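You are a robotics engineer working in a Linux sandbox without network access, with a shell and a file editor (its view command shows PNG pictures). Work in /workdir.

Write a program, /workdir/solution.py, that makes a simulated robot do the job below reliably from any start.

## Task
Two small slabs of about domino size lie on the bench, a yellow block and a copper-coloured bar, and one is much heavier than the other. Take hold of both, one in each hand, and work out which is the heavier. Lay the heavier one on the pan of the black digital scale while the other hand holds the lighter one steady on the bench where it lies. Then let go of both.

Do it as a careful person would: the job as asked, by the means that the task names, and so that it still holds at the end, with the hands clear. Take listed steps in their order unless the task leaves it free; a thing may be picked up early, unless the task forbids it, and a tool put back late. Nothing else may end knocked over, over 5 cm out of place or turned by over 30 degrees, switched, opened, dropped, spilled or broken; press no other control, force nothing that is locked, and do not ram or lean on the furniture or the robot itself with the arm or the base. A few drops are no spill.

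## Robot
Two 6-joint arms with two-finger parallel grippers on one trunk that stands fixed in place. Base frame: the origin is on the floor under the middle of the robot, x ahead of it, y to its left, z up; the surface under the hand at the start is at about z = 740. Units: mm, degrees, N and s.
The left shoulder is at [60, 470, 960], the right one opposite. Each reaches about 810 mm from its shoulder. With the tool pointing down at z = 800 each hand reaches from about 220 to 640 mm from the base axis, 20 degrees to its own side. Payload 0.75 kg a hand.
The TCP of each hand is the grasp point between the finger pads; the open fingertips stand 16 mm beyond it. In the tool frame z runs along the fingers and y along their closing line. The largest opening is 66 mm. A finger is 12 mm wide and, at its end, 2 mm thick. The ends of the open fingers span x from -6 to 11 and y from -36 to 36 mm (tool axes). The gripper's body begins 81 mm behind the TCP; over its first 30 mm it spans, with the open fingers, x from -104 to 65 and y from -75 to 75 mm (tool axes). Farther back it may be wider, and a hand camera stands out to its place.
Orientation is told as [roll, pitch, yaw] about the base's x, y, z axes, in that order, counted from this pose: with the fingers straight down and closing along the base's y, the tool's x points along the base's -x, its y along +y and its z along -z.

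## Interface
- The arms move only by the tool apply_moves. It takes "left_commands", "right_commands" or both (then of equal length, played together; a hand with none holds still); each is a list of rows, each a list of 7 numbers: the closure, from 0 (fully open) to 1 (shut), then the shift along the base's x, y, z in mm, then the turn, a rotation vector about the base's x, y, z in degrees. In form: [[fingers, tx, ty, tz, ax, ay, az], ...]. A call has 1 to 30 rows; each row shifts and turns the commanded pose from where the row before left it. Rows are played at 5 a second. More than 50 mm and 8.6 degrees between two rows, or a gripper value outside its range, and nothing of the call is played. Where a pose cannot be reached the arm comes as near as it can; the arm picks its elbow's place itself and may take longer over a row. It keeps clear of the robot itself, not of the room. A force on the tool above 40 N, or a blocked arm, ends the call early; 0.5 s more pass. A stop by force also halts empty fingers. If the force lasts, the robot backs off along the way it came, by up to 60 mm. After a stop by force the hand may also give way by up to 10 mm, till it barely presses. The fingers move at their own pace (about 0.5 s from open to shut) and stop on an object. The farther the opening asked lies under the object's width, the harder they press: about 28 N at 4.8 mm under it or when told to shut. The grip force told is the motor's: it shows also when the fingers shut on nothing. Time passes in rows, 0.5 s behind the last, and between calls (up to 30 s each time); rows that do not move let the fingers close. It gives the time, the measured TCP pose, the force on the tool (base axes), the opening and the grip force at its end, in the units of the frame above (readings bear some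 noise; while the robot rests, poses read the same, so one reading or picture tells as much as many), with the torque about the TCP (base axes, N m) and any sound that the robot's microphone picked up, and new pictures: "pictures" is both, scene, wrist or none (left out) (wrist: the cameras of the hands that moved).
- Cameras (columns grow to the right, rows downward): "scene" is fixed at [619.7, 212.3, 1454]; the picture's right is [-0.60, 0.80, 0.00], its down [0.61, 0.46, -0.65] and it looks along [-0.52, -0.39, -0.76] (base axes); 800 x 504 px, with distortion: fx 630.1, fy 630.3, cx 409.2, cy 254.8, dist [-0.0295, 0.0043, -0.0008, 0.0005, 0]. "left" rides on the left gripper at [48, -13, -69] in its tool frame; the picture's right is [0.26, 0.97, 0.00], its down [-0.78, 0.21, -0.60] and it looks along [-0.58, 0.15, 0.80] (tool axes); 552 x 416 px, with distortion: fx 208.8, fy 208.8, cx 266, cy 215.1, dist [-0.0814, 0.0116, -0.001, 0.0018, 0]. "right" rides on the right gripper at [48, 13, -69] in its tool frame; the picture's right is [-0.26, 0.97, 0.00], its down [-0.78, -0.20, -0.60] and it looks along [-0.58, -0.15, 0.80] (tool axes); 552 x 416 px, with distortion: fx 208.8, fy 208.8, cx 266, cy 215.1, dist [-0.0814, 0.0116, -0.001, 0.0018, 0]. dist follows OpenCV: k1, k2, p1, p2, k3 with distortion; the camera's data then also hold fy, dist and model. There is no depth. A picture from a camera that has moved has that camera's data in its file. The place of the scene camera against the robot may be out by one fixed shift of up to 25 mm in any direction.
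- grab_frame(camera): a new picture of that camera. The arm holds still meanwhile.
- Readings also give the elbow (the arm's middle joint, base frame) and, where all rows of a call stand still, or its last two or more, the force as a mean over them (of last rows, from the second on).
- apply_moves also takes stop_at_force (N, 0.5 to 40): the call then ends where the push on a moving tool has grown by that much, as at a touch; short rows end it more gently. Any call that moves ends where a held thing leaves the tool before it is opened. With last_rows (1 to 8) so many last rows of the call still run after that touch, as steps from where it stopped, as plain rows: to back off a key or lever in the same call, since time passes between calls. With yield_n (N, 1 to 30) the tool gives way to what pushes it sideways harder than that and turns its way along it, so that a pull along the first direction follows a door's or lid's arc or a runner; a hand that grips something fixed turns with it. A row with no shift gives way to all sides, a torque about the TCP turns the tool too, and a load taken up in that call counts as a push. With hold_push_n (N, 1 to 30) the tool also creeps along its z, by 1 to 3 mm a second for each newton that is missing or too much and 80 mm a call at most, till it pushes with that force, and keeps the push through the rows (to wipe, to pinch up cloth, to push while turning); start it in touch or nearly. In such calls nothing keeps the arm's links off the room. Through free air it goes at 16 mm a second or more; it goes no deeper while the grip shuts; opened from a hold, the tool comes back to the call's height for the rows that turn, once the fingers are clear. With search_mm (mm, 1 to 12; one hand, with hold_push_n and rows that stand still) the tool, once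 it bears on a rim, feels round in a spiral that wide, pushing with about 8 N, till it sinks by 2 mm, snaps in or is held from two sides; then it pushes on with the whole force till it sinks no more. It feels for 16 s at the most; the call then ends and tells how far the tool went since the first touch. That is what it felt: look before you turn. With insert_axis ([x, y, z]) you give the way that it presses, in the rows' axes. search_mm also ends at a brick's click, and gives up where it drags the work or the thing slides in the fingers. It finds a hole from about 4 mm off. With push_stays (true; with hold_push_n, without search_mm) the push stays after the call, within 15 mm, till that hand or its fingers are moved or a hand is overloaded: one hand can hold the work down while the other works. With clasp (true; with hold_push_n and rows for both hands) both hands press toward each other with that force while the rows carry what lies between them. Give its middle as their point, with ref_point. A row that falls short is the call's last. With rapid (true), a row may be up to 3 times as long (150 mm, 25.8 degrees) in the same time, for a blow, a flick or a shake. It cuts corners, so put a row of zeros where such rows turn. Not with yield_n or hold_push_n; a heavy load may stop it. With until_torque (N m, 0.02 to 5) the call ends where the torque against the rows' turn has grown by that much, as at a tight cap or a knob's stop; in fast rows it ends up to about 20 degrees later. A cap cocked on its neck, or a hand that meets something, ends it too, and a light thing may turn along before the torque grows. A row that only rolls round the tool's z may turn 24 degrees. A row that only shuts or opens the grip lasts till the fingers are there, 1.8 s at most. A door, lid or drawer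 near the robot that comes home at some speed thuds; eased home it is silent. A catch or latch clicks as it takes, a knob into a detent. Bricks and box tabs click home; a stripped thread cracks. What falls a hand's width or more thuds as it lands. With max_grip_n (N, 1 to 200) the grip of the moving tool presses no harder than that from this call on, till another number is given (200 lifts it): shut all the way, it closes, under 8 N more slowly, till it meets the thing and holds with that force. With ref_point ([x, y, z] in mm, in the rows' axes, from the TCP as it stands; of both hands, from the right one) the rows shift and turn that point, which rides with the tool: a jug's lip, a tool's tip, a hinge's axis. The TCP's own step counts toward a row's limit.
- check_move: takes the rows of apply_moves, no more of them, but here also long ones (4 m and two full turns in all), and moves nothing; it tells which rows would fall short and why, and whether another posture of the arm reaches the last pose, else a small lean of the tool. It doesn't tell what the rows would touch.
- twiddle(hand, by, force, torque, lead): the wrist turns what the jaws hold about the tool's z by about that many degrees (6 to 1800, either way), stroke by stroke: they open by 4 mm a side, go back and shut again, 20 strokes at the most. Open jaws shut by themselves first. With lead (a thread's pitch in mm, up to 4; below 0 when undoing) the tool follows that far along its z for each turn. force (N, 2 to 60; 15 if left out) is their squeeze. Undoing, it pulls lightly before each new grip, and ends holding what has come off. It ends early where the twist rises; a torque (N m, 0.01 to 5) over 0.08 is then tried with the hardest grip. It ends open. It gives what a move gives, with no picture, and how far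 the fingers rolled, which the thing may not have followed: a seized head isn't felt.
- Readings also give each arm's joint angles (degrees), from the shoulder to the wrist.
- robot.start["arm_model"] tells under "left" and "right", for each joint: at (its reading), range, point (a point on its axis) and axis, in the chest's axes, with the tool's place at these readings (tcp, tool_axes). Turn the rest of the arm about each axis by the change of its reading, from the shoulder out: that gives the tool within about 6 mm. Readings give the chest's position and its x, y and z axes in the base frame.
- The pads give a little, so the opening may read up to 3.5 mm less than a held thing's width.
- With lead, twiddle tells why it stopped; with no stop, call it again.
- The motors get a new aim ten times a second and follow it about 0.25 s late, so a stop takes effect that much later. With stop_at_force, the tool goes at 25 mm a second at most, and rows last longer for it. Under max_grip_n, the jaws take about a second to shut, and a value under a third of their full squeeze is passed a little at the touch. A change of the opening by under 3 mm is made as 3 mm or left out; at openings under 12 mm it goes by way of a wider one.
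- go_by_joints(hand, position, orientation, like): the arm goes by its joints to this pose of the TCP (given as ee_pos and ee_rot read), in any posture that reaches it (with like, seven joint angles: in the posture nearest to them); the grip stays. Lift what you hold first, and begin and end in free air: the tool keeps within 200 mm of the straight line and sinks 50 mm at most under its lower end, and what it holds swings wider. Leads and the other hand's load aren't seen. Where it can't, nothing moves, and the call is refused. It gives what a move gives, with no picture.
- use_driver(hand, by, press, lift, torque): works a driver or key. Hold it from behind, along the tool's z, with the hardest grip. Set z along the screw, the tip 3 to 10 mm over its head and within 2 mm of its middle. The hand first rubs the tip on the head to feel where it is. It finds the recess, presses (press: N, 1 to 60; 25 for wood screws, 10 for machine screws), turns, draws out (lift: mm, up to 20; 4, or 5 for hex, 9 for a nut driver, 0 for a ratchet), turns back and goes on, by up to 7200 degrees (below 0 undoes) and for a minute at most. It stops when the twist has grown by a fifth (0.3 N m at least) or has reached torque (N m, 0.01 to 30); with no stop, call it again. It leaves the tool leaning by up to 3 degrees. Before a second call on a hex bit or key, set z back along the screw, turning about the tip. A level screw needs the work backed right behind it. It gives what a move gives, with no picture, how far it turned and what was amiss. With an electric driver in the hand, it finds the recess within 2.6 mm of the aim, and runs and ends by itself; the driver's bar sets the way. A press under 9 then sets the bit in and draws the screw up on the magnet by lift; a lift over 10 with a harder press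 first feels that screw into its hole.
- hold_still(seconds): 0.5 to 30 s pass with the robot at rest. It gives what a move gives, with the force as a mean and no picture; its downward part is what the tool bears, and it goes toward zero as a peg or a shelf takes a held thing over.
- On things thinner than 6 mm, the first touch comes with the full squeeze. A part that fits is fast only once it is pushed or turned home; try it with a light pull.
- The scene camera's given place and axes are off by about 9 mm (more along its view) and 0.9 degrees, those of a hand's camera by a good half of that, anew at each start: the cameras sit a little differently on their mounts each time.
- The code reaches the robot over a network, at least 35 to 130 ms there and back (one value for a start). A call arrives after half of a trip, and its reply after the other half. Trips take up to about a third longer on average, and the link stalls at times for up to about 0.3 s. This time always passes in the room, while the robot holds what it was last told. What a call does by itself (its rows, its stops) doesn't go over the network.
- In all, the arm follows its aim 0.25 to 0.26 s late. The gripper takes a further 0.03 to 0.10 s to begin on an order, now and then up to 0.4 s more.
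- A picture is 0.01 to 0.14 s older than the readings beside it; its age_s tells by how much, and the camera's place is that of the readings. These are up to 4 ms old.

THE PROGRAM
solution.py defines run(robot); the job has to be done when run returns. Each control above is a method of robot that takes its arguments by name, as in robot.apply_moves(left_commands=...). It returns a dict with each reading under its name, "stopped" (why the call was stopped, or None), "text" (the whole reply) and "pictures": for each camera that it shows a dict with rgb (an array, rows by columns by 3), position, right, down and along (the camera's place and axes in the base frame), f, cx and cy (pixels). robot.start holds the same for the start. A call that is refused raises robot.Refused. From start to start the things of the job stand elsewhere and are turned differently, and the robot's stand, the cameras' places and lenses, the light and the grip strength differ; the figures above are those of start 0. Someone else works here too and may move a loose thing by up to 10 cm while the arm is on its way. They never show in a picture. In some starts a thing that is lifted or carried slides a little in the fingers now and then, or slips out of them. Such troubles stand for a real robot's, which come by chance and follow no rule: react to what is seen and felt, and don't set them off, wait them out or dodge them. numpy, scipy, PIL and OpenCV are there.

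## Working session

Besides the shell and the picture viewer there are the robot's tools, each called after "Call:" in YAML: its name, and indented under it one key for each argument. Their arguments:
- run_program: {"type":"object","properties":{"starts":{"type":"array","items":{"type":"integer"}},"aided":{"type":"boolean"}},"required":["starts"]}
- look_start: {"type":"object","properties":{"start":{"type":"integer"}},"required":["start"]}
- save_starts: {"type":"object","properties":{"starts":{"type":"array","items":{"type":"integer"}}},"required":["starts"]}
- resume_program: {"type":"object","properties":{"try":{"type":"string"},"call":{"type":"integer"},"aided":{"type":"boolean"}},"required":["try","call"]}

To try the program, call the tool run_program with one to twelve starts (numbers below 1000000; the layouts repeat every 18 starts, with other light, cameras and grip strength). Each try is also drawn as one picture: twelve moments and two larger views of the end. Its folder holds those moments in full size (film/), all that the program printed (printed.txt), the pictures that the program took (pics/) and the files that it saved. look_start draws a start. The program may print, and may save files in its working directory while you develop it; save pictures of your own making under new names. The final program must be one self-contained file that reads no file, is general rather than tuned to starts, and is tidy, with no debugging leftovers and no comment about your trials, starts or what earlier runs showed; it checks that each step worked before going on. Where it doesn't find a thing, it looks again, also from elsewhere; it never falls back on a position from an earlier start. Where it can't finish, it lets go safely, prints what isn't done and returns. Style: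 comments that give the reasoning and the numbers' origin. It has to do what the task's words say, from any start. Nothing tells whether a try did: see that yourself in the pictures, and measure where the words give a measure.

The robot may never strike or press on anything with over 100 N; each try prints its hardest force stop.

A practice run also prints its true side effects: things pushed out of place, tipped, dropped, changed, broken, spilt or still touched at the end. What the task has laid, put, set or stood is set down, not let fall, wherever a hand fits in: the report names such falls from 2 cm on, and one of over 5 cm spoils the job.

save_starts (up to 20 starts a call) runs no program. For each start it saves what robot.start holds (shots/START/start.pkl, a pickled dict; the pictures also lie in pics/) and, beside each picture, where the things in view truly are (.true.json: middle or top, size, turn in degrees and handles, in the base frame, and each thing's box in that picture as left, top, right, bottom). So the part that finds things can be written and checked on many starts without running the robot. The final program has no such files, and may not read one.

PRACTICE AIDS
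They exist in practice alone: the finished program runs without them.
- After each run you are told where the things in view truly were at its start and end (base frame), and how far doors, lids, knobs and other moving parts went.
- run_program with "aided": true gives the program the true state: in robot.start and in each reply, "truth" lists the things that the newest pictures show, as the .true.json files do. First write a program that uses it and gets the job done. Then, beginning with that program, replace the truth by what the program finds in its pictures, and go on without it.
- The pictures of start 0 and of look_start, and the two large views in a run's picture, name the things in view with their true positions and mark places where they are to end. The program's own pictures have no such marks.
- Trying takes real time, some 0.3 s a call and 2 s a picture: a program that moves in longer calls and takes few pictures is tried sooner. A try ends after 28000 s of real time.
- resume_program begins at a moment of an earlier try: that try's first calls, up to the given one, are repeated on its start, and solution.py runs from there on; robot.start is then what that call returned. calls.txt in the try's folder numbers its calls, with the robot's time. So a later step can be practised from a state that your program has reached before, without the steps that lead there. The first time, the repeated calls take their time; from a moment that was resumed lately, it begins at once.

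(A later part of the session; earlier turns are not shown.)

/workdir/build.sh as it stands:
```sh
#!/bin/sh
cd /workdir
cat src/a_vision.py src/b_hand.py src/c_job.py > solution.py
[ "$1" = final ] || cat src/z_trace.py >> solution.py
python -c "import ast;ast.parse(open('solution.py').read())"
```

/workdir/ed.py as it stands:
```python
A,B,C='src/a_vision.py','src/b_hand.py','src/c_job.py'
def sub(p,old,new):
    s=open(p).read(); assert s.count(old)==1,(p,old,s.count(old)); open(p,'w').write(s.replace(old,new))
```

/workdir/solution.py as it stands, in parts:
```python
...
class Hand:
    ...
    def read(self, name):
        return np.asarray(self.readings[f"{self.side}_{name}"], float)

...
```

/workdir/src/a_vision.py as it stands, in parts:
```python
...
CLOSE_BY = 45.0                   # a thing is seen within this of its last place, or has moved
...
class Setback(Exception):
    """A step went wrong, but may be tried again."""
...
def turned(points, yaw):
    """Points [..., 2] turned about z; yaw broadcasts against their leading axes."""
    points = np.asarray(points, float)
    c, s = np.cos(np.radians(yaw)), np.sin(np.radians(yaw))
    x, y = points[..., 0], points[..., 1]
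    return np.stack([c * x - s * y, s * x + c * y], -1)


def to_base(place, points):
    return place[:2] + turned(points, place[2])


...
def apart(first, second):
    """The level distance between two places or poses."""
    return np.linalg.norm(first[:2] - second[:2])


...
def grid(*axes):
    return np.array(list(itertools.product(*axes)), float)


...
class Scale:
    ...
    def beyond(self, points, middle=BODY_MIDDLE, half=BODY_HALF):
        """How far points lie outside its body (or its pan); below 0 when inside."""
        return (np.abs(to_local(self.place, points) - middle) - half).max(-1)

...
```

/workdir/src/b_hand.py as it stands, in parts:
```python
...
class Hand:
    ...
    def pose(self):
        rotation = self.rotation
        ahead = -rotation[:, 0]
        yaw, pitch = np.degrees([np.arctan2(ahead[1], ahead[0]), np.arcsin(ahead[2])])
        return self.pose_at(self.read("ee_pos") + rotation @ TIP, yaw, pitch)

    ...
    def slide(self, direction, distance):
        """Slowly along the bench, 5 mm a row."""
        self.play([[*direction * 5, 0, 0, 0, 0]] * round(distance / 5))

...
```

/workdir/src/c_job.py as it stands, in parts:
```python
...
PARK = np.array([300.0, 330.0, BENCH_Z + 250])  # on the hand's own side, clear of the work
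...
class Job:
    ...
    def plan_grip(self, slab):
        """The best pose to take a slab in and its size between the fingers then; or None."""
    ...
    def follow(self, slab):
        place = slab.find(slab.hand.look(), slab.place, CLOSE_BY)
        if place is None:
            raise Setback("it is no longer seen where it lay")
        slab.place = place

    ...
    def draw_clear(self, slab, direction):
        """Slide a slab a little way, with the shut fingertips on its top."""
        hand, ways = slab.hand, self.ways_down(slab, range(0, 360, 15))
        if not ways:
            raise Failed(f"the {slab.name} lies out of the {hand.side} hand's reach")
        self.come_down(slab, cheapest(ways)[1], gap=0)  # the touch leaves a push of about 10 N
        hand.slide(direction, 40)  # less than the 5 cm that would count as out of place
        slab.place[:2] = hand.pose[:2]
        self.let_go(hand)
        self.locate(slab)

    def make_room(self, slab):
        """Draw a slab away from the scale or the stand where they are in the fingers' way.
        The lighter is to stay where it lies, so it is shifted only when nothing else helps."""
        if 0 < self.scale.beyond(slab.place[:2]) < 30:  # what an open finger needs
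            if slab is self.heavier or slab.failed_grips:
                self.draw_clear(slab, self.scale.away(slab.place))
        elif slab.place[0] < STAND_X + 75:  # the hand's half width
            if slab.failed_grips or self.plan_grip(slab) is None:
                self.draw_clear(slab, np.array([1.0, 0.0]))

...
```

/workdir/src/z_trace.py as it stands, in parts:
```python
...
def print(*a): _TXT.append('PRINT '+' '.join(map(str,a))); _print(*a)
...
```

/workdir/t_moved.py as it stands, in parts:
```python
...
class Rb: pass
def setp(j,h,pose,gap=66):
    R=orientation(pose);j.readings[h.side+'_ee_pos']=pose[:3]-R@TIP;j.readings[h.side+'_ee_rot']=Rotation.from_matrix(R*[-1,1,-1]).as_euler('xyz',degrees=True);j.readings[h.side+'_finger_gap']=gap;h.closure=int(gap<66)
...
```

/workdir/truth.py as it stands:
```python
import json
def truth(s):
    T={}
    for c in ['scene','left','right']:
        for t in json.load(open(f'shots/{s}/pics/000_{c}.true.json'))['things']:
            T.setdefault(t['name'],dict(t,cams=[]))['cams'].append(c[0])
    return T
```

```bash
cd /workdir && for r in 019_start356 020_start366 010_start222; do echo == $r; grep -n "find(b\|plan_grip\|PRINT\|draw_clear\|search(" runs/$r/trace.txt | cut -c1-130 | head -44; done; cat t_moved.py | head -40
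```

```text
== 019_start356
14:  find(block,v) = [268.7, 89.5, 108.6]
15:  find(bar,v) = [273.5, -294.7, 119.8]
22:  search(,scale,R) = True
36:  find(block,v,[268.7, 89.5, 108.6],170) = [285.9, 109.8, 109.4]
37:  search(,block,L) = True
41:  find(block,v,[285.9, 109.8, 109.4],45.00) = [288.2, 109.9, 108.6]
45:  find(block,v,[288.2, 109.9, 108.6],45.00) = [289.3, 112.8, 108.4]
49:  find(block,v,[289.3, 112.8, 108.4],45.00) = [290.1, 114.3, 108.3]
84:  find(block,v,[191.6, 117.2, -169.3],170) = [189.0, 96.3, 108.5]
85:  search(,block,L) = True
86:PRINT TEST pushed yellow block [269.  89. 109.] -> [189.  96. 108.]
94:  find(bar,v,[273.5, -294.7, 119.8],170) = [300.1, -265.3, 125.7]
95:  search(,bar,R) = True
107:  find(bar,v,[300.1, -265.3, 125.7],45.00) = [272.9, -253.7, 126.6]
114:  find(bar,v,[272.9, -253.7, 126.6],45.00) = [268.8, -245.6, 126.1]
125:PRINT TEST the right hand does not get to [ 269. -246.  770.   36.   40.]
136:  find(bar,v,[268.8, -245.6, 126.1],170) = [305.5, -260.4, 124.6]
137:  search(,bar,R) = True
146:  find(bar,v,[305.5, -260.4, 124.6],45.00) = [276.1, -252.0, 126.5]
150:  find(bar,v,[276.1, -252.0, 126.5],45.00) = [268.6, -247.0, 127.9]
161:PRINT TEST the right hand does not get to [ 269. -247.  770.   38.   40.]
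171:  find(bar,v,[268.6, -247.0, 127.9],170) = [304.8, -260.5, 123.7]
172:  search(,bar,R) = True
183:  find(bar,v,[304.8, -260.5, 123.7],45.00) = [273.7, -252.0, 126.5]
187:  find(bar,v,[273.7, -252.0, 126.5],45.00) = [268.7, -245.8, 126.7]
198:PRINT TEST the right hand does not get to [ 269. -246.  770.   37.   40.]
211:  search(,scale,R) = True
222:  find(bar,v,[268.7, -245.8, 126.7],170) = [305.6, -260.1, 124.8]
223:  search(,bar,R) = True
226:  plan_grip(,bar) = ([305.6, -260.1, 740.0, 124.8, 10.0],14.00)
230:  find(bar,v,[305.6, -260.1, 124.8],45.00) = [297.8, -266.2, 123.4]
235:  find(bar,v,[297.8, -266.2, 123.4],45.00) = [293.6, -262.3, 124.3]
239:  find(bar,v,[293.6, -262.3, 124.3],45.00) = [291.4, -259.7, 124.5]
272:  find(bar,v,[291.4, -259.7, 124.5],45.00) = [288.4, -256.8, 125.5]
301:  find(bar,v,[288.4, -256.8, 125.5],45.00) = [288.5, -256.8, 125.5]
307:  find(block,v,[268.7, 89.5, 108.6],170) = [188.0, 96.2, 107.8]
308:  search(,block,L) = True
309:  plan_grip(,block) = None
313:  find(block,v,[188.0, 96.2, 107.8],45.00) = [187.5, 102.2, 109.2]
317:  find(block,v,[187.5, 102.2, 109.2],45.00) = [190.1, 103.9, 108.6]
321:  find(block,v,[190.1, 103.9, 108.6],45.00) = [190.6, 107.0, 108.0]
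360:  find(block,v,[227.0, 105.6, 108.0],170) = [226.4, 95.6, 108.5]
361:  search(,block,L) = True
362:  draw_clear(,block,[1.0, 0.0]) = None
== 020_start366
11:  find(block,v) = [276.5, 252.6, 96.8]
12:  find(bar,v) = [342.9, -175.0, 78.9]
17:  search(,scale,R) = True
28:  find(bar,v,[342.9, -175.0, 78.9],170) = [365.8, -215.5, 84.2]
29:  search(,bar,R) = True
33:  find(bar,v,[365.8, -215.5, 84.2],45.00) = [392.8, -205.1, 85.0]
37:  find(bar,v,[392.8, -205.1, 85.0],45.00) = [392.4, -199.7, 86.4]
41:  find(bar,v,[392.4, -199.7, 86.4],45.00) = None
42:PRINT TEST it is no longer seen where it lay
56:  find(bar,v,[392.4, -199.7, 86.4],170) = None
58:  find(bar,v) = [275.8, -138.4, 69.6]
62:  find(bar,v,[275.8, -138.4, 69.6],170) = [335.0, -174.5, 73.5]
63:  search(,bar,R) = True
67:  find(bar,v,[335.0, -174.5, 73.5],45.00) = [322.8, -170.8, 72.2]
72:  find(bar,v,[322.8, -170.8, 72.2],45.00) = [324.5, -165.9, 73.7]
77:  find(bar,v,[324.5, -165.9, 73.7],45.00) = [325.2, -170.0, 73.9]
93:PRINT TEST the fingers did not meet the surface (z = 755)
109:  find(bar,v,[325.2, -170.0, 73.9],170) = [296.2, -185.8, 72.6]
110:  search(,bar,R) = True
114:  find(bar,v,[296.2, -185.8, 72.6],45.00) = [324.7, -172.4, 72.5]
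118:  find(bar,v,[324.7, -172.4, 72.5],45.00) = [322.8, -168.9, 73.4]
122:  find(bar,v,[322.8, -168.9, 73.4],45.00) = [324.1, -172.9, 74.8]
141:PRINT TEST the fingers did not meet the surface (z = 755)
161:  search(,scale,R) = True
173:  find(bar,v,[324.1, -172.9, 74.8],170) = [295.4, -195.1, 67.5]
174:  search(,bar,R) = True
177:  plan_grip(,bar) = ([295.4, -195.1, 740.0, 67.5, 5.0],14.00)
181:  find(bar,v,[295.4, -195.1, 67.5],45.00) = [293.7, -188.4, 69.6]
185:  find(bar,v,[293.7, -188.4, 69.6],45.00) = [294.4, -182.4, 69.8]
189:  find(bar,v,[294.4, -182.4, 69.8],45.00) = [294.3, -179.5, 69.7]
226:  find(bar,v,[294.3, -179.5, 69.7],45.00) = [294.4, -176.7, 70.3]
255:  find(bar,v,[294.4, -176.7, 70.3],45.00) = [294.6, -176.8, 70.3]
258:PRINT TEST gap 12.9
259:PRINT test over
== 010_start222
14:  find(block,v) = [311.0, 234.5, 95.6]
15:  find(bar,v) = [367.0, -200.4, 76.6]
20:  search(,scale,R) = True
30:  find(bar,v,[367.0, -200.4, 76.6],170) = [364.7, -219.1, 86.1]
31:  search(,bar,R) = True
34:  plan_grip(,bar) = ([364.7, -219.1, 740.0, 86.1, 10.0],14.00)
38:  find(bar,v,[364.7, -219.1, 86.1],45.00) = [358.5, -208.6, 85.8]
42:  find(bar,v,[358.5, -208.6, 85.8],45.00) = [359.7, -202.4, 86.0]
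46:  find(bar,v,[359.7, -202.4, 86.0],45.00) = [359.9, -199.3, 86.5]
85:  find(bar,v,[359.9, -199.3, 86.5],45.00) = [361.4, -197.9, 86.1]
113:  find(bar,v,[361.4, -197.9, 86.1],45.00) = [361.5, -197.7, 86.0]
119:  find(block,v,[311.0, 234.5, 95.6],170) = [296.4, 245.8, 97.1]
120:  search(,block,L) = True
121:  plan_grip(,block) = ([296.4, 245.8, 740.0, -82.9, 0.0],24.00)
125:  find(block,v,[296.4, 245.8, 97.1],45.00) = [297.7, 245.0, 96.9]
129:  find(block,v,[297.7, 245.0, 96.9],45.00) = [298.1, 220.2, 97.9]
134:  find(block,v,[298.1, 220.2, 97.9],45.00) = [296.2, 178.3, 98.3]
168:  find(block,v,[296.2, 178.3, 98.3],45.00) = [296.1, 178.9, 97.5]
199:  find(block,v,[296.1, 178.9, 97.5],45.00) = [296.3, 178.8, 97.7]
219:PRINT yellow block: it has slid down in the fingers
239:  find(block,v,[297.8, 173.2, -83.4],170) = [293.0, 178.9, 96.1]
240:  search(,block,L) = True
241:  plan_grip(,block) = ([293.0, 178.9, 740.0, -83.9, 0.0],24.00)
245:  find(block,v,[293.0, 178.9, 96.1],45.00) = [293.6, 176.7, 95.6]
249:  find(block,v,[293.6, 176.7, 95.6],45.00) = [295.7, 176.7, 96.9]
253:  find(block,v,[295.7, 176.7, 96.9],45.00) = [296.3, 177.1, 95.8]
286:  find(block,v,[296.3, 177.1, 95.8],45.00) = [297.4, 176.3, 96.1]
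318:  find(block,v,[297.4, 176.3, 96.1],45.00) = [297.3, 176.6, 95.4]
348:PRINT hefted: copper bar 0.55 N, yellow block 0.05 N
363:PRINT copper bar: the right hand lost what it held
375:  search(,scale,R) = True
385:  find(bar,v,[377.7, -174.6, 80.5],170) = None
387:  find(bar,v) = [380.0, -175.9, 71.6]
391:  find(bar,v,[380.0, -175.9, 71.6],170) = [404.4, -192.8, 78.6]
392:  search(,bar,R) = True
395:  plan_grip(,bar) = ([404.4, -192.8, 740.0, 78.6, 10.0],14.00)
399:  find(bar,v,[404.4, -192.8, 78.6],45.00) = [374.1, -186.6, 77.9]
404:  find(bar,v,[374.1, -186.6, 77.9],45.00) = [373.3, -179.2, 80.2]
409:  find(bar,v,[373.3, -179.2, 80.2],45.00) = [374.6, -176.7, 80.2]
445:  find(bar,v,[374.6, -176.7, 80.2],45.00) = [374.1, -174.6, 80.3]
503:  find(bar,v,[396.5, -8.2, 68.7],45.00) = [393.8, -13.2, 70.6]
510:  search(,scale,R) = True
532:  find(block,v,[297.3, 176.6, 95.4],45.00) = [296.3, 175.0, 94.8]
537:PRINT done: the copper bar lies on the scale
import pickle,sys,time,multiprocessing as mp
for f in('a_vision','b_hand','c_job'): exec(open(f'src/{f}.py').read())
from truth import truth
np.set_printoptions(precision=0,suppress=True,linewidth=200)
class Rb: pass
def setp(j,h,pose,gap=66):
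    R=orientation(pose);j.readings[h.side+'_ee_pos']=pose[:3]-R@TIP;j.readings[h.side+'_ee_rot']=Rotation.from_matrix(R*[-1,1,-1]).as_euler('xyz',degrees=True);j.readings[h.side+'_finger_gap']=gap;h.closure=int(gap<66)
def one(s):
    r=Rb();r.start=pickle.load(open(f'shots/{s}/start.pkl','rb'));T=truth(s);out=[]
    for which in('bar','block'):
      for rad in (60,80,97):
        for ang in range(0,360,20):
            j=Job(r);L,R=j.hands
            for h in j.hands: setp(j,h,np.r_[PARK*[1,h.sign,1],0,0])
            for sl,n,h in((j.block,'beeswax block',L),(j.bar,'copper ingot',R)): sl.place=np.r_[T[n]['centre'][:2],T[n]['yaw']];sl.hand=h
            j.scale.place=np.r_[T['kitchen scale pan']['top'][:2],0]-[104,0,0]
            sl=getattr(j,which); sl.place[:2]+=turned([rad,0],ang)
            cs=to_base(sl.place,grid((-.5,.5),(-.5,.5))*sl.size[:2])
            if j.scale.beyond(cs).min()<2 or sl.place[0]<165: continue
            res='ok';c=0
            try:
                g=j.plan_grip(j.bar)
                if g is None: raise Failed('bar')
                p,w=g;setp(j,R,p,13)
                g=j.plan_grip(j.block)
                if g is None: raise Failed('block')
                q,w2=g;setp(j,L,q,24)
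                g,c=j.plan_laying(R,p[4],p+[0,0,33,0,0])
                if c>100: res='lay'
                elif w>20 or w2>30: res='ends'
            except Failed as e: res='fail '+('bar' if 'bar' in str(e) else 'block')
            out.append((s,which,sl.place.copy(),res,c,j.scale.beyond(sl.place[:2])))
    return out
if __name__=='__main__':
    with mp.Pool() as P: o=sum(P.map(one,range(18)),[])
    pickle.dump(o,open('moved.pkl','wb'))
    import collections
    print(collections.Counter((x[1],x[3]) for x in o))
    for x in o:
        if x[3] not in('ok','ends'): print(x[0],x[1],x[2],x[3],'%.0f'%x[5])
```

```bash
cd /workdir && cat > t_need.py <<'E'
from t_moved import *
def one(s):
    r=Rb();r.start=pickle.load(open(f'shots/{s}/start.pkl','rb'));T=truth(s);out=[];n=0
    for rad in (50,62,74,86,97):
        for ang in range(0,360,15):
            j=Job(r);L,R=j.hands
            for h in j.hands: setp(j,h,np.r_[PARK*[1,h.sign,1],0,0])
            for sl,nm,h in((j.block,'beeswax block',L),(j.bar,'copper ingot',R)): sl.place=np.r_[T[nm]['centre'][:2],T[nm]['yaw']];sl.hand=h
            j.scale.place=np.r_[T['kitchen scale pan']['top'][:2],0]-[104,0,0]
            sl=j.block; sl.place[:2]+=turned([rad,0],ang)
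            cs=to_base(sl.place,grid((-.5,.5),(-.5,.5))*sl.size[:2])
            if j.scale.beyond(cs).min()<2 or sl.place[0]<175: continue
            n+=1
            if sl.place[0]>240: continue
            p,w=j.plan_grip(j.bar);setp(j,R,p,13);p0=sl.place.copy()
            for d in range(0,60,3):
                sl.place=p0+[d,0,0]
                if j.plan_grip(sl) is not None: break
            out.append((s,p0,d))
    return n,out
if __name__=='__main__':
    with mp.Pool() as P: o=P.map(one,range(18))
    print('cases',sum(x[0] for x in o)); o=sum((x[1] for x in o),[])
    import collections; print(sorted(collections.Counter(x[2] for x in o).items()))
    for x in o:
        if x[2]>0: print(*x)
E
time python t_need.py | head -70
```

```text
cases 1954
[(0, 130), (3, 2), (6, 4), (9, 2), (12, 5), (15, 4), (18, 4), (21, 3), (24, 5), (30, 4), (33, 1), (36, 2)]
1 [208. 273.  45.] 6
1 [200. 263.  45.] 15
1 [195. 251.  45.] 18
1 [193. 238.  45.] 21
1 [195. 225.  45.] 18
1 [200. 213.  45.] 15
1 [208. 203.  45.] 6
1 [199. 282.  45.] 15
1 [189. 269.  45.] 24
1 [183. 254.  45.] 30
1 [181. 238.  45.] 33
1 [183. 222.  45.] 30
1 [189. 207.  45.] 24
1 [199. 194.  45.] 15
1 [206. 302.  45.] 6
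1 [191. 290.  45.] 24
1 [179. 275.  45.] 36
1 [179. 201.  45.] 36
1 [191. 186.  45.] 24
1 [206. 174.  45.] 6
1 [200. 312.  45.] 12
1 [182. 299.  45.] 30
1 [182. 177.  45.] 30
1 [200. 164.  45.] 12
1 [195. 322.  45.] 18
1 [194. 154.  45.] 18
16 [209. 172.  41.] 3
16 [200. 151.  41.] 9
16 [197. 129.  41.] 12
16 [200. 107.  41.] 9
16 [209.  86.  41.] 3
16 [199. 178.  41.] 12
16 [189. 154.  41.] 21
16 [186. 129.  41.] 24
16 [189. 104.  41.] 21
16 [199.  80.  41.] 12
real	0m37.251s
user	0m52.183s
sys	0m8.082s
```

```bash
cd /workdir && python - <<'E'
from ed import *
sub(C,'''        if place is None:
            raise Setback("it is no longer seen where it lay")''','''        if place is None or apart(place, slab.place) > CLOSE_BY:
            raise Setback("it is no longer seen where it lay")''')
sub(C,'''        hand.slide(direction, 40)  # less than the 5 cm that would count as out of place
        slab.place[:2] = hand.pose[:2]
''','''        # The lighter is to stay where it lies, so it goes by no more than a finger's width.
        hand.slide(direction, 40 if slab is self.heavier else 15)
        slab.place[:2], slab.failed_grips = hand.pose[:2], []
''')
sub(C,'''            if slab.failed_grips or self.plan_grip(slab) is None:
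''','''            failures = 1 if slab is self.heavier else 2
            if len(slab.failed_grips) >= failures or self.plan_grip(slab) is None:
''')
E
./build.sh && awk 'length>100' src/[abc]_*.py; sed -n '/def draw_clear/,/def take(/p' src/c_job.py; cat src/z_stand.py
```

```text
    def draw_clear(self, slab, direction):
        """Slide a slab a little way, with the shut fingertips on its top."""
        hand, ways = slab.hand, self.ways_down(slab, range(0, 360, 15))
        if not ways:
            raise Failed(f"the {slab.name} lies out of the {hand.side} hand's reach")
        self.come_down(slab, cheapest(ways)[1], gap=0)  # the touch leaves a push of about 10 N
        # The lighter is to stay where it lies, so it goes by no more than a finger's width.
        hand.slide(direction, 40 if slab is self.heavier else 15)
        slab.place[:2], slab.failed_grips = hand.pose[:2], []
        self.let_go(hand)
        self.locate(slab)

    def make_room(self, slab):
        """Draw a slab away from the scale or the stand where they are in the fingers' way.
        The lighter is to stay where it lies, so it is shifted only when nothing else helps."""
        if 0 < self.scale.beyond(slab.place[:2]) < 30:  # what an open finger needs
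            if slab is self.heavier or slab.failed_grips:
                self.draw_clear(slab, self.scale.away(slab.place))
        elif slab.place[0] < STAND_X + 75:  # the hand's half width
            failures = 1 if slab is self.heavier else 2
            if len(slab.failed_grips) >= failures or self.plan_grip(slab) is None:
                self.draw_clear(slab, np.array([1.0, 0.0]))

    def take(self, slab):


# ---- development test: first push a slab up to the stand (not part of the final program)
_find=Job.find_things
def _find_push(self):
    _find(self)
    if self.scale.place is None: self.measure_scale(self.bar.hand); self.park(self.bar.hand)
    rng=np.random.default_rng(int(abs(self.robot.start['left_contact_force'][0]*1000+self.robot.start['pictures']['scene']['position'][0]*10)))
    slab=self.block if self.block.place[0]<self.bar.place[0]+15 else self.bar
    hand=slab.hand; old=slab.place.copy(); want=rng.uniform(182,205)
    self.locate(slab)
    for _ in range(4):
        try:
            if slab.place[0]<want+8: break
            pose=hand.pose_at([*slab.aim()[:2],740],-hand.sign*170,30)
            self.come_down(slab,pose,0)
            for _ in range(2):
                d=np.array([want-hand.pose[0],0]); n=np.linalg.norm(d)
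                if n>5: hand.slide(d/n,min(n,140))
        except Setback: pass
        self.let_go(hand)
        slab.place=hand.pose[[0,1,3]]; self.locate(slab)
    print('TEST pushed',slab.name,old.round(),'->',slab.place.round())
    self.park(hand); slab.place=old
Job.find_things=_find_push

# ---- and stand the bar on its narrow side
def _narrow(self):
    _find_push(self)
    if self.bar.place[0]<self.block.place[0]-15: return
    slab=self.bar; hand=slab.hand
    for _ in range(3):
        try:
            self.locate(slab)
            poses=[hand.pose_at([*slab.place[:2],740],slab.place[2]+t,40) for t in(90,270)]
            pose=min(poses,key=lambda p:self.cost_of_way(hand,p+[0,0,100,0,0],p)+self.cost_of_way(hand,p,p-[0,0,0,0,72]))
            self.come_down(slab,pose,66)
            hand.rise_to(hand.height+3); hand.set_gap(0); hand.rise_to(hand.height+45)
            p=hand.pose; p[4]=-32; hand.go(p); p[2]-=25; hand.go(p,pace=10); self.let_go(hand); print('TEST stood up'); break
        except Setback as e: print('TEST',e); self.let_go(hand)
    self.park(hand)
Job.find_things=_narrow
```

Call:
run_program:
  starts: [415]

```text
start 415: the program ran to its end; ended at 266 s after 253 calls; force stops 0; side effects: none; picture: runs/024_start415/film.png
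truly, at the start (base frame, mm): beeswax block middle [243.0, 238.0, 747.0], turned 45.0 degrees; copper ingot middle [246.0, -234.0, 744.0], turned 3.0 degrees; kitchen scale pan top [408.0, 35.0, 758.0], turned -90.0 degrees; kitchen scale tare button middle [304.0, -20.0, 759.0], slid to -0.0 (shut 0.0, open 2.0); kitchen scale middle [390.0, 35.0, 749.0], turned -90.0 degrees; desk lamp middle [609.0, 525.0, 968.0], turned 90.0 degrees; long plastic wrapper middle [605.0, -213.0, 743.0], its own corners [[644.0, -363.0, 746.0], [588.0, -60.0, 740.0], [563.0, -64.0, 742.0], [619.0, -366.0, 740.0]], 100% lying open; water bottle middle [588.0, -393.0, 899.0], turned 90.0 degrees; steel parts cup middle [720.0, 355.0, 758.0], turned 90.0 degrees; brass filigree ornament middle [647.0, -190.0, 749.0], turned 82.0 degrees; red and yellow snack bag middle [663.0, -31.0, 753.0]; striped tissue pack middle [743.0, 41.0, 768.0]
truly, at the end (base frame, mm): beeswax block middle [242.0, 237.0, 747.0], turned 44.0 degrees; copper ingot middle [406.0, 39.0, 762.0], turned -95.0 degrees; kitchen scale pan top [408.0, 35.0, 758.0], turned -90.0 degrees; lid middle [588.0, -393.0, 1053.0], turned 90.0 degrees; water bottle middle [588.0, -393.0, 899.0], turned 90.0 degrees; desk lamp middle [609.0, 525.0, 968.0], turned 90.0 degrees; kitchen scale tare button middle [304.0, -20.0, 759.0], slid to -0.0 (shut 0.0, open 2.0); kitchen scale middle [390.0, 35.0, 749.0], turned -90.0 degrees; long plastic wrapper middle [605.0, -213.0, 743.0], its own corners [[644.0, -363.0, 746.0], [588.0, -60.0, 740.0], [563.0, -64.0, 742.0], [619.0, -366.0, 740.0]], 100% lying open
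truly, parts that move: kitchen scale tare button slides from 0 (shut) to 2 (open) mm: -0 at the start, -0 to -0 on the way, -0 at the end
copper bar: it is no longer seen where it lay
hefted: copper bar 0.89 N, yellow block 0.30 N
done: the copper bar lies on the scale
calls 253 t 265.8
```

```bash
cd /workdir && cat > src/z_resume.py <<'E'

# ---- development test: start afresh from a moment of an earlier try (not part of the final program)
_run2=run
class _R:
    def __init__(s,r,start): s._r=r; s.start=start
    def __getattr__(s,k): return getattr(s._r,k)
def run(robot):
    robot.apply_moves(right_commands=[[0.5,0,0,0,0,0,0]]*3)
    robot.apply_moves(left_commands=[[0,5,0,30,0,0,0]]*6,right_commands=[[0.5,0,0,30,0,0,0]]*6)
    rep=robot.apply_moves(left_commands=[[0]*7]*4,right_commands=[[0]*7]*4,pictures='both')
    _run2(_R(robot,{**robot.start,**rep}))
E
./build.sh && cat src/z_resume.py >> solution.py
```

```text
(no output)
```

Call:
resume_program:
  try: "023_start415"
  call: 105

```text
start 415: the program ran to its end; ended at 495 s after 377 calls; force stops 0; side effects: none; picture: runs/025_start415/film.png
truly, at the start (base frame, mm): beeswax block middle [243.0, 238.0, 747.0], turned 45.0 degrees; copper ingot middle [246.0, -234.0, 744.0], turned 3.0 degrees; kitchen scale pan top [408.0, 35.0, 758.0], turned -90.0 degrees; kitchen scale tare button middle [304.0, -20.0, 759.0], slid to -0.0 (shut 0.0, open 2.0); kitchen scale middle [390.0, 35.0, 749.0], turned -90.0 degrees; desk lamp middle [609.0, 525.0, 968.0], turned 90.0 degrees; long plastic wrapper middle [605.0, -213.0, 743.0], its own corners [[644.0, -363.0, 746.0], [588.0, -60.0, 740.0], [563.0, -64.0, 742.0], [619.0, -366.0, 740.0]], 100% lying open; water bottle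 middle [588.0, -393.0, 899.0], turned 90.0 degrees; steel parts cup middle [720.0, 355.0, 758.0], turned 90.0 degrees; brass filigree ornament middle [647.0, -190.0, 749.0], turned 82.0 degrees; red and yellow snack bag middle [663.0, -31.0, 753.0]; striped tissue pack middle [743.0, 41.0, 768.0]
truly, at the end (base frame, mm): beeswax block middle [222.0, 155.0, 747.0], turned 48.0 degrees; copper ingot middle [407.0, 40.0, 762.0], turned -110.0 degrees; kitchen scale pan top [408.0, 35.0, 758.0], turned -90.0 degrees; lid middle [588.0, -393.0, 1053.0], turned 90.0 degrees; water bottle middle [588.0, -393.0, 899.0], turned 90.0 degrees; desk lamp middle [609.0, 525.0, 968.0], turned 90.0 degrees; kitchen scale tare button middle [304.0, -20.0, 759.0], slid to -0.0 (shut 0.0, open 2.0); kitchen scale middle [390.0, 35.0, 749.0], turned -90.0 degrees; long plastic wrapper middle [605.0, -213.0, 743.0], its own corners [[644.0, -363.0, 746.0], [588.0, -60.0, 740.0], [563.0, -64.0, 742.0], [619.0, -366.0, 740.0]], 100% lying open
truly, parts that move: kitchen scale tare button slides from 0 (shut) to 2 (open) mm: -0 at the start, -0 to -0 on the way, -0 at the end
yellow block: the left hand does not get to [207. 147. 770. -40. -25.]
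yellow block: it does not lie between the fingers
hefted: copper bar 0.74 N, yellow block 0.31 N
done: the copper bar lies on the scale
calls 374 t 495.4
```

```bash
cd /workdir && grep -n "find(bl\|plan_grip(,bl\|PRINT\|draw_clear\|search(,bl" runs/025_start415/trace.txt | cut -c1-140; n=$(grep -n "draw_clear" runs/025_start415/trace.txt | head -1 | cut -d: -f1); sed -n "$((n-28)),$((n+30))p" runs/025_start415/trace.txt | cut -c1-170
```

```text
13:  find(block,v) = [218.6, 174.0, 48.5]
115:  find(block,v,[218.6, 174.0, 48.5],170) = [196.2, 145.4, 50.0]
116:  search(,block,L) = True
117:  plan_grip(,block) = None
121:  find(block,v,[196.2, 145.4, 50.0],45.00) = [198.5, 154.3, 51.6]
125:  find(block,v,[198.5, 154.3, 51.6],45.00) = [198.1, 155.5, 50.9]
129:  find(block,v,[198.1, 155.5, 50.9],45.00) = [198.2, 156.8, 50.9]
162:  find(block,v,[205.5, 155.3, 50.9],170) = [211.3, 140.7, 50.5]
163:  search(,block,L) = True
164:  draw_clear(,block,[1.0, 0.0]) = None
165:  plan_grip(,block) = ([211.3, 140.7, 740.0, -39.5, -25.0],39.00)
169:  find(block,v,[211.3, 140.7, 50.5],45.00) = [207.4, 144.7, 49.7]
174:  find(block,v,[207.4, 144.7, 49.7],45.00) = [206.6, 146.6, 50.2]
185:PRINT yellow block: the left hand does not get to [207. 147. 770. -40. -25.]
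194:  find(block,v,[206.6, 146.6, 50.2],170) = [212.2, 142.3, 50.0]
195:  search(,block,L) = True
196:  plan_grip(,block) = ([212.2, 142.3, 740.0, -220.0, 35.0],39.00)
197:  plan_grip(,block) = ([212.2, 142.3, 740.0, -220.0, 35.0],39.00)
201:  find(block,v,[212.2, 142.3, 50.0],45.00) = [211.8, 145.6, 47.9]
206:  find(block,v,[211.8, 145.6, 47.9],45.00) = [210.7, 146.2, 50.3]
210:  find(block,v,[210.7, 146.2, 50.3],45.00) = [211.8, 146.1, 46.2]
249:  find(block,v,[211.8, 146.1, 46.2],45.00) = [225.0, 140.4, 134.8]
250:PRINT yellow block: it does not lie between the fingers
265:  find(block,v,[225.0, 140.4, 134.8],170) = [209.1, 139.3, 50.7]
266:  search(,block,L) = True
270:  find(block,v,[209.1, 139.3, 50.7],45.00) = [214.4, 151.6, 51.7]
274:  find(block,v,[214.4, 151.6, 51.7],45.00) = [213.9, 153.0, 51.6]
278:  find(block,v,[213.9, 153.0, 51.6],45.00) = [213.7, 153.7, 51.0]
311:  find(block,v,[218.5, 152.2, 51.0],170) = [221.4, 133.8, 49.8]
312:  search(,block,L) = True
313:  draw_clear(,block,[1.0, 0.0]) = None
314:  plan_grip(,block) = ([221.4, 133.8, 740.0, -130.2, 35.0],24.00)
318:  find(block,v,[221.4, 133.8, 49.8],45.00) = [226.5, 150.0, 50.8]
323:  find(block,v,[226.5, 150.0, 50.8],45.00) = [225.9, 152.8, 49.4]
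327:  find(block,v,[225.9, 152.8, 49.4],45.00) = [225.1, 154.1, 51.0]
359:  find(block,v,[225.1, 154.1, 51.0],45.00) = [224.3, 155.4, 49.3]
389:  find(block,v,[224.3, 155.4, 49.3],45.00) = [223.9, 156.4, 50.4]
431:PRINT hefted: copper bar 0.74 N, yellow block 0.31 N
527:  find(block,v,[223.9, 156.4, 50.4],45.00) = [222.6, 155.7, 47.8]
532:PRINT done: the copper bar lies on the scale
      #90 t209.1 l n1 g1.00 d[0.0, 0.0, -1.6, 0.0, 0.0, 0.0] -> tip[197.9, 156.7, 765.4] rot[-0.5, -25.2, -175.4] F[-1.0, 0.0, 6.1] gap0.0 
      #91 t209.9 l n1 g1.00 d[0.0, 0.0, -1.6, 0.0, 0.0, 0.0] -> tip[197.7, 156.5, 763.5] rot[-0.5, -25.2, -175.4] F[-0.9, 0.1, 5.4] gap0.0 
      #92 t210.7 l n1 g1.00 d[0.0, 0.0, -1.6, 0.0, 0.0, 0.0] -> tip[197.9, 156.5, 761.7] rot[-0.5, -25.2, -175.4] F[-1.4, 0.6, 5.8] gap0.0 
      #93 t211.5 l n1 g1.00 d[0.0, 0.0, -1.6, 0.0, 0.0, 0.0] -> tip[197.6, 156.8, 759.8] rot[-0.5, -25.2, -175.4] F[-0.3, 1.3, 6.9] gap0.0 
      #94 t212.3 l n1 g1.00 d[0.0, 0.0, -1.6, 0.0, 0.0, 0.0] -> tip[197.7, 156.6, 759.1] rot[-0.5, -25.2, -175.4] F[-0.7, 0.3, 5.9] gap0.0 
      #95 t213.1 l n1 g1.00 d[0.0, 0.0, -1.6, 0.0, 0.0, 0.0] -> tip[197.3, 157.4, 756.7] rot[-0.7, -25.3, -175.4] F[-3.0, 2.7, 6.9] gap0.0 
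      #96 t213.9 l n1 g1.00 d[0.0, 0.0, -1.6, 0.0, 0.0, 0.0] -> tip[197.5, 157.1, 755.6] rot[-0.6, -25.3, -175.4] F[-1.1, 2.4, 9.0] gap0.0 
      #97 t214.7 l n1 g1.00 d[0.0, 0.0, -1.6, 0.0, 0.0, 0.0] -> tip[197.7, 157.0, 755.4] rot[-0.5, -25.3, -175.4] F[-2.4, 4.9, 12.4] gap0.0 
      #98 t215.5 l n1 g1.00 d[0.0, 0.0, -1.6, 0.0, 0.0, 0.0] -> tip[197.6, 156.8, 755.3] rot[-0.4, -25.4, -175.4] F[-2.6, 5.8, 14.7] gap0.0 
  sink_to(L,725.00) = (True,17.60)
      #99 t216.7 l n3 g1.00 d[15.0, 0.0, 0.0, 0.0, 0.0, 0.0] -> tip[205.5, 155.3, 755.2] rot[-0.2, -25.9, -175.4] F[-14.0, 9.4, 14.6] gap0.0 
      #100 t217.5 l n1 g1.00 d[0.0, 0.0, 2.0, 0.0, 0.0, 0.0] -> tip[206.9, 155.4, 755.2] rot[-0.2, -25.8, -175.4] F[-11.8, 8.4, 11.1] gap0.0 
      #101 t218.3 l n1 g1.00 d[0.0, 0.0, 2.0, 0.0, 0.0, 0.0] -> tip[208.3, 155.9, 755.2] rot[-0.3, -25.7, -175.5] F[-10.0, 7.4, 8.4] gap0.0 
      #102 t219.2 l n1 g1.00 d[0.0, 0.0, 2.0, 0.0, 0.0, 0.0] -> tip[208.7, 156.3, 755.3] rot[-0.4, -25.7, -175.5] F[-6.8, 3.6, 4.9] gap0.0 
      #103 t220.0 l n1 g1.00 d[0.0, 0.0, 2.0, 0.0, 0.0, 0.0] -> tip[209.3, 157.3, 755.6] rot[-0.6, -25.7, -175.4] F[-4.8, 3.1, 1.9] gap0.0 
      #104 t220.8 l n1 g1.00 d[0.0, 0.0, 2.0, 0.0, 0.0, 0.0] -> tip[210.0, 158.9, 755.9] rot[-0.9, -25.7, -175.3] F[-4.2, 2.5, 0.6] gap0.0 
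  ease_off(L,0.50) = None
      #105 t222.2 l n3 g0.70 d[0.0, 0.0, 0.0, 0.0, 0.0, 0.0] -> tip[210.4, 160.4, 756.2] rot[-1.3, -25.9, -175.0] F[-4.3, 5.0, 1.8] gap19.9 
      #106 t223.2 l n2 g0.70 d[0.0, 0.0, 30.0, 0.0, 0.0, 0.0] -> tip[207.7, 162.9, 777.1] rot[-2.8, -26.7, -173.8] F[-0.9, 2.5, -9.5] gap19.9 
      #107 t224.1 l n1 g0.70 d[0.0, 0.0, 9.1, 0.0, 0.0, 0.0] -> tip[208.1, 162.5, 786.7] rot[-2.7, -26.7, -173.9] F[-0.8, 1.1, -9.4] gap19.9 
  release(,L) = None
      #108 t225.5 l n4 g0.70 d[0.0, 0.0, 100.0, 0.0, 0.0, 0.0] -> tip[210.8, 159.1, 886.0] rot[-2.7, -26.7, -174.0] F[-0.7, 0.9, -9.7] gap19.9 
      #109 t226.9 l n3 g0.00 d[0.0, 0.0, 0.0, 0.0, 0.0, 0.0] -> tip[211.7, 158.5, 888.7] rot[-2.4, -26.3, -174.1] F[-0.1, 2.0, -7.6] gap66.1 
      #110 t230.1 l n13 g0.00 d[-10.8, 23.1, 11.9, 4.8, -6.7, 85.0] -> tip[207.2, 179.2, 903.2] rot[0.9, -13.3, -91.1] F[8.8, -12.3, -1.0] gap66.1 
  go(L,[205.6, 179.6, 900.0, -90.2, 16.0]) = None
      #111 t230.1 grab_frame {'camera': 'left'}
  find(block,v,[205.5, 155.3, 50.9],170) = [211.3, 140.7, 50.5]
  search(,block,L) = True
  draw_clear(,block,[1.0, 0.0]) = None
  plan_grip(,block) = ([211.3, 140.7, 740.0, -39.5, -25.0],39.00)
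      #112 t232.9 l n10 g0.00 d[11.4, -45.4, -66.1, 33.6, 16.4, 51.4] -> tip[209.3, 142.7, 846.0] rot[1.7, 23.7, -40.3] F[-8.1, 14.3, 0.8] gap66.1 
  go(L,[211.3, 140.7, 840.0, -39.5, -25.0],10) = None
      #113 t232.9 grab_frame {'camera': 'left'}
  find(block,v,[211.3, 140.7, 50.5],45.00) = [207.4, 144.7, 49.7]
      #114 t234.1 l n2 g0.00 d[-1.8, 2.0, -51.0, 0.0, 0.0, 0.0] -> tip[210.7, 140.1, 798.9] rot[1.3, 23.4, -39.8] F[0.6, -3.6, 5.0] gap66.1 
      #115 t234.8 l n1 g0.00 d[-3.3, 4.7, -3.9, 0.0, 0.0, 0.0] -> tip[209.2, 142.2, 795.0] rot[1.3, 23.4, -39.7] F[2.6, -5.0, 4.6] gap66.1 
  go(L,[207.4, 144.7, 795.0, -40.3, -25.0],6) = None
      #116 t234.8 grab_frame {'camera': 'left'}
  find(block,v,[207.4, 144.7, 49.7],45.00) = [206.6, 146.6, 50.2]
      #117 t235.8 l n1 g0.00 d[-2.6, 4.4, -25.0, 0.0, 0.0, 0.0] -> tip[209.0, 142.9, 794.3] rot[1.4, 23.5, -39.7] F[2.2, -5.5, 4.8] gap66.1 
      #118 t236.6 l n1 g0.00 d[-2.4, 3.8, -24.3, 0.0, 0.0, 0.0] -> tip[208.9, 143.1, 794.1] rot[1.4, 23.5, -39.7] F[1.2, -3.3, 4.3] gap66.1 
      #119 t237.4 l n1 g0.00 d[-2.3, 3.6, -24.1, 0.0, 0.0, 0.0] -> tip[208.8, 143.3, 793.9] rot[1.4, 23.6, -39.7] F[1.8, -3.5, 3.8] gap66.1 
      #120 t238.2 l n1 g0.00 d[-2.2, 3.3, -23.9, 0.0, 0.0, 0.0] -> tip[208.7, 143.7, 793.6] rot[1.4, 23.6, -39.7] F[2.1, -3.2, 5.0] gap66.1 
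      #121 t239.0 l n1 g0.00 d[-2.1, 2.9, -23.6, 0.0, 0.0, 0.0] -> tip[208.6, 143.8, 793.4] rot[1.4, 23.6, -39.7] F[0.9, -1.9, 4.2] gap66.1 
      #122 t239.8 l n1 g0.00 d[-2.0, 2.8, -23.4, 0.0, 0.0, 0.0] -> tip[208.6, 143.9, 793.3] rot[1.4, 23.6, -39.7] F[1.2, -1.8, 4.2] gap66.1 
      #123 t240.6 l n1 g0.00 d[-2.0, 2.7, -23.3, 0.0, 0.0, 0.0] -> tip[208.5, 144.1, 793.3] rot[1.4, 23.7, -39.7] F[0.2, -1.7, 3.5] gap66.1 
      #124 t241.4 l n1 g0.00 d[-1.8, 2.5, -23.3, 0.0, 0.0, 0.0] -> tip[208.2, 144.3, 793.1] rot[1.4, 23.7, -39.7] F[-0.7, -1.5, 4.0] gap66.1 
      #125 t242.2 l n1 g0.00 d[-1.5, 2.3, -23.1, 0.0, 0.0, 0.0] -> tip[208.2, 144.4, 793.0] rot[1.4, 23.7, -39.7] F[0.6, -1.5, 3.4] gap66.1 
      #126 t243.0 l n1 g0.00 d[-1.5, 2.2, -23.0, 0.0, 0.0, 0.0] -> tip[208.1, 144.5, 792.9] rot[1.4, 23.7, -39.6] F[0.2, -0.4, 4.1] gap66.1 
PRINT yellow block: the left hand does not get to [207. 147. 770. -40. -25.]
      #127 t244.1 l n2 g0.00 d[0.0, 0.0, 30.0, 0.0, 0.0, 0.0] -> tip[204.7, 150.4, 807.9] rot[2.2, 26.0, -39.5] F[-1.4, 2.1, -10.1] gap66.1 
      #128 t244.9 l n1 g0.00 d[0.0, 0.0, 14.9, 0.0, 0.0, 0.0] -> tip[205.0, 149.6, 822.2] rot[2.2, 26.0, -39.4] F[-0.6, 1.3, -10.1] gap66.1 
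  release(,L) = None
      #129 t246.1 l n2 g0.00 d[0.0, 0.0, 37.8, 0.0, 0.0, 0.0] -> tip[205.5, 149.6, 859.8] rot[2.2, 26.0, -39.4] F[-2.3, 0.8, -9.8] gap66.1 
      #130 t247.3 l n3 g0.00 d[0.0, 0.0, 0.0, 0.0, 0.0, 0.0] -> tip[205.7, 149.4, 860.5] rot[2.2, 26.0, -39.4] F[0.2, -0.1, -9.7] gap66.1 
      #131 t249.9 l n10 g0.00 d[-5.7, 29.9, 42.4, -38.3, -15.8, -50.3] -> tip[209.7, 164.9, 907.6] rot[-1.9, -16.6, -90.7] F[8.0, -13.7, -1.2] gap66.1 
  go(L,[206.9, 171.0, 900.0, -90.6, 16.0]) = None
      #132 t249.9 grab_frame {'camera': 'left'}
  find(block,v,[206.6, 146.6, 50.2],170) = [212.2, 142.3, 50.0]
```

View /workdir/runs/025_start415/film.png

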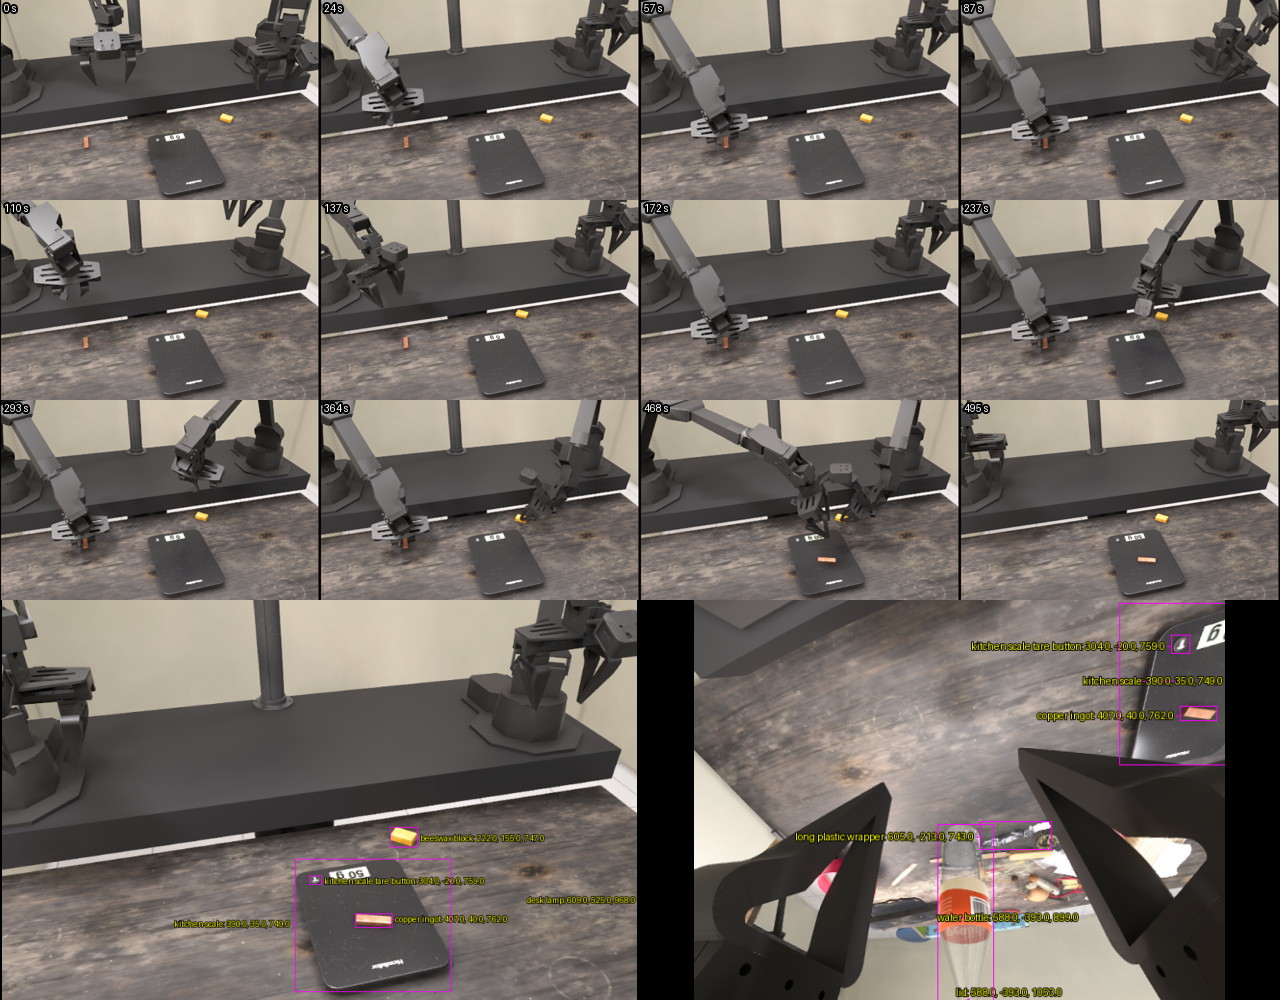

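```bash
cd /workdir && python - <<'E'
from ed import *
sub(C,'''        # The lighter is to stay where it lies, so it goes by no more than a finger's width.
''','''        # 40 mm makes room for any grip. The lighter is to stay where it lies, so it goes by
        # about a finger's width at a time.
''')
E
./build.sh final && awk 'length>100' solution.py; grep -n -i "trace\|TEST\|open(\|truth\|pickle" solution.py; cp solution.py sol_clean_026.py; md5sum solution.py; python - <<'E'
import ast,re
s=open('/workdir/solution.py').read()
t=ast.parse(s)
names=[n.name for n in ast.walk(t) if isinstance(n,(ast.FunctionDef,ast.ClassDef))]+[x.id for n in t.body if isinstance(n,ast.Assign) for tt in n.targets for x in ast.walk(tt) if isinstance(x,ast.Name)]
print('unused:',[n for n in names if len(re.findall(r'\b'+n+r'\b',s))<2])
E
```

```text
2282c9354ce35080fc3f7e21bd4833f3  solution.py
unused: ['run']
```

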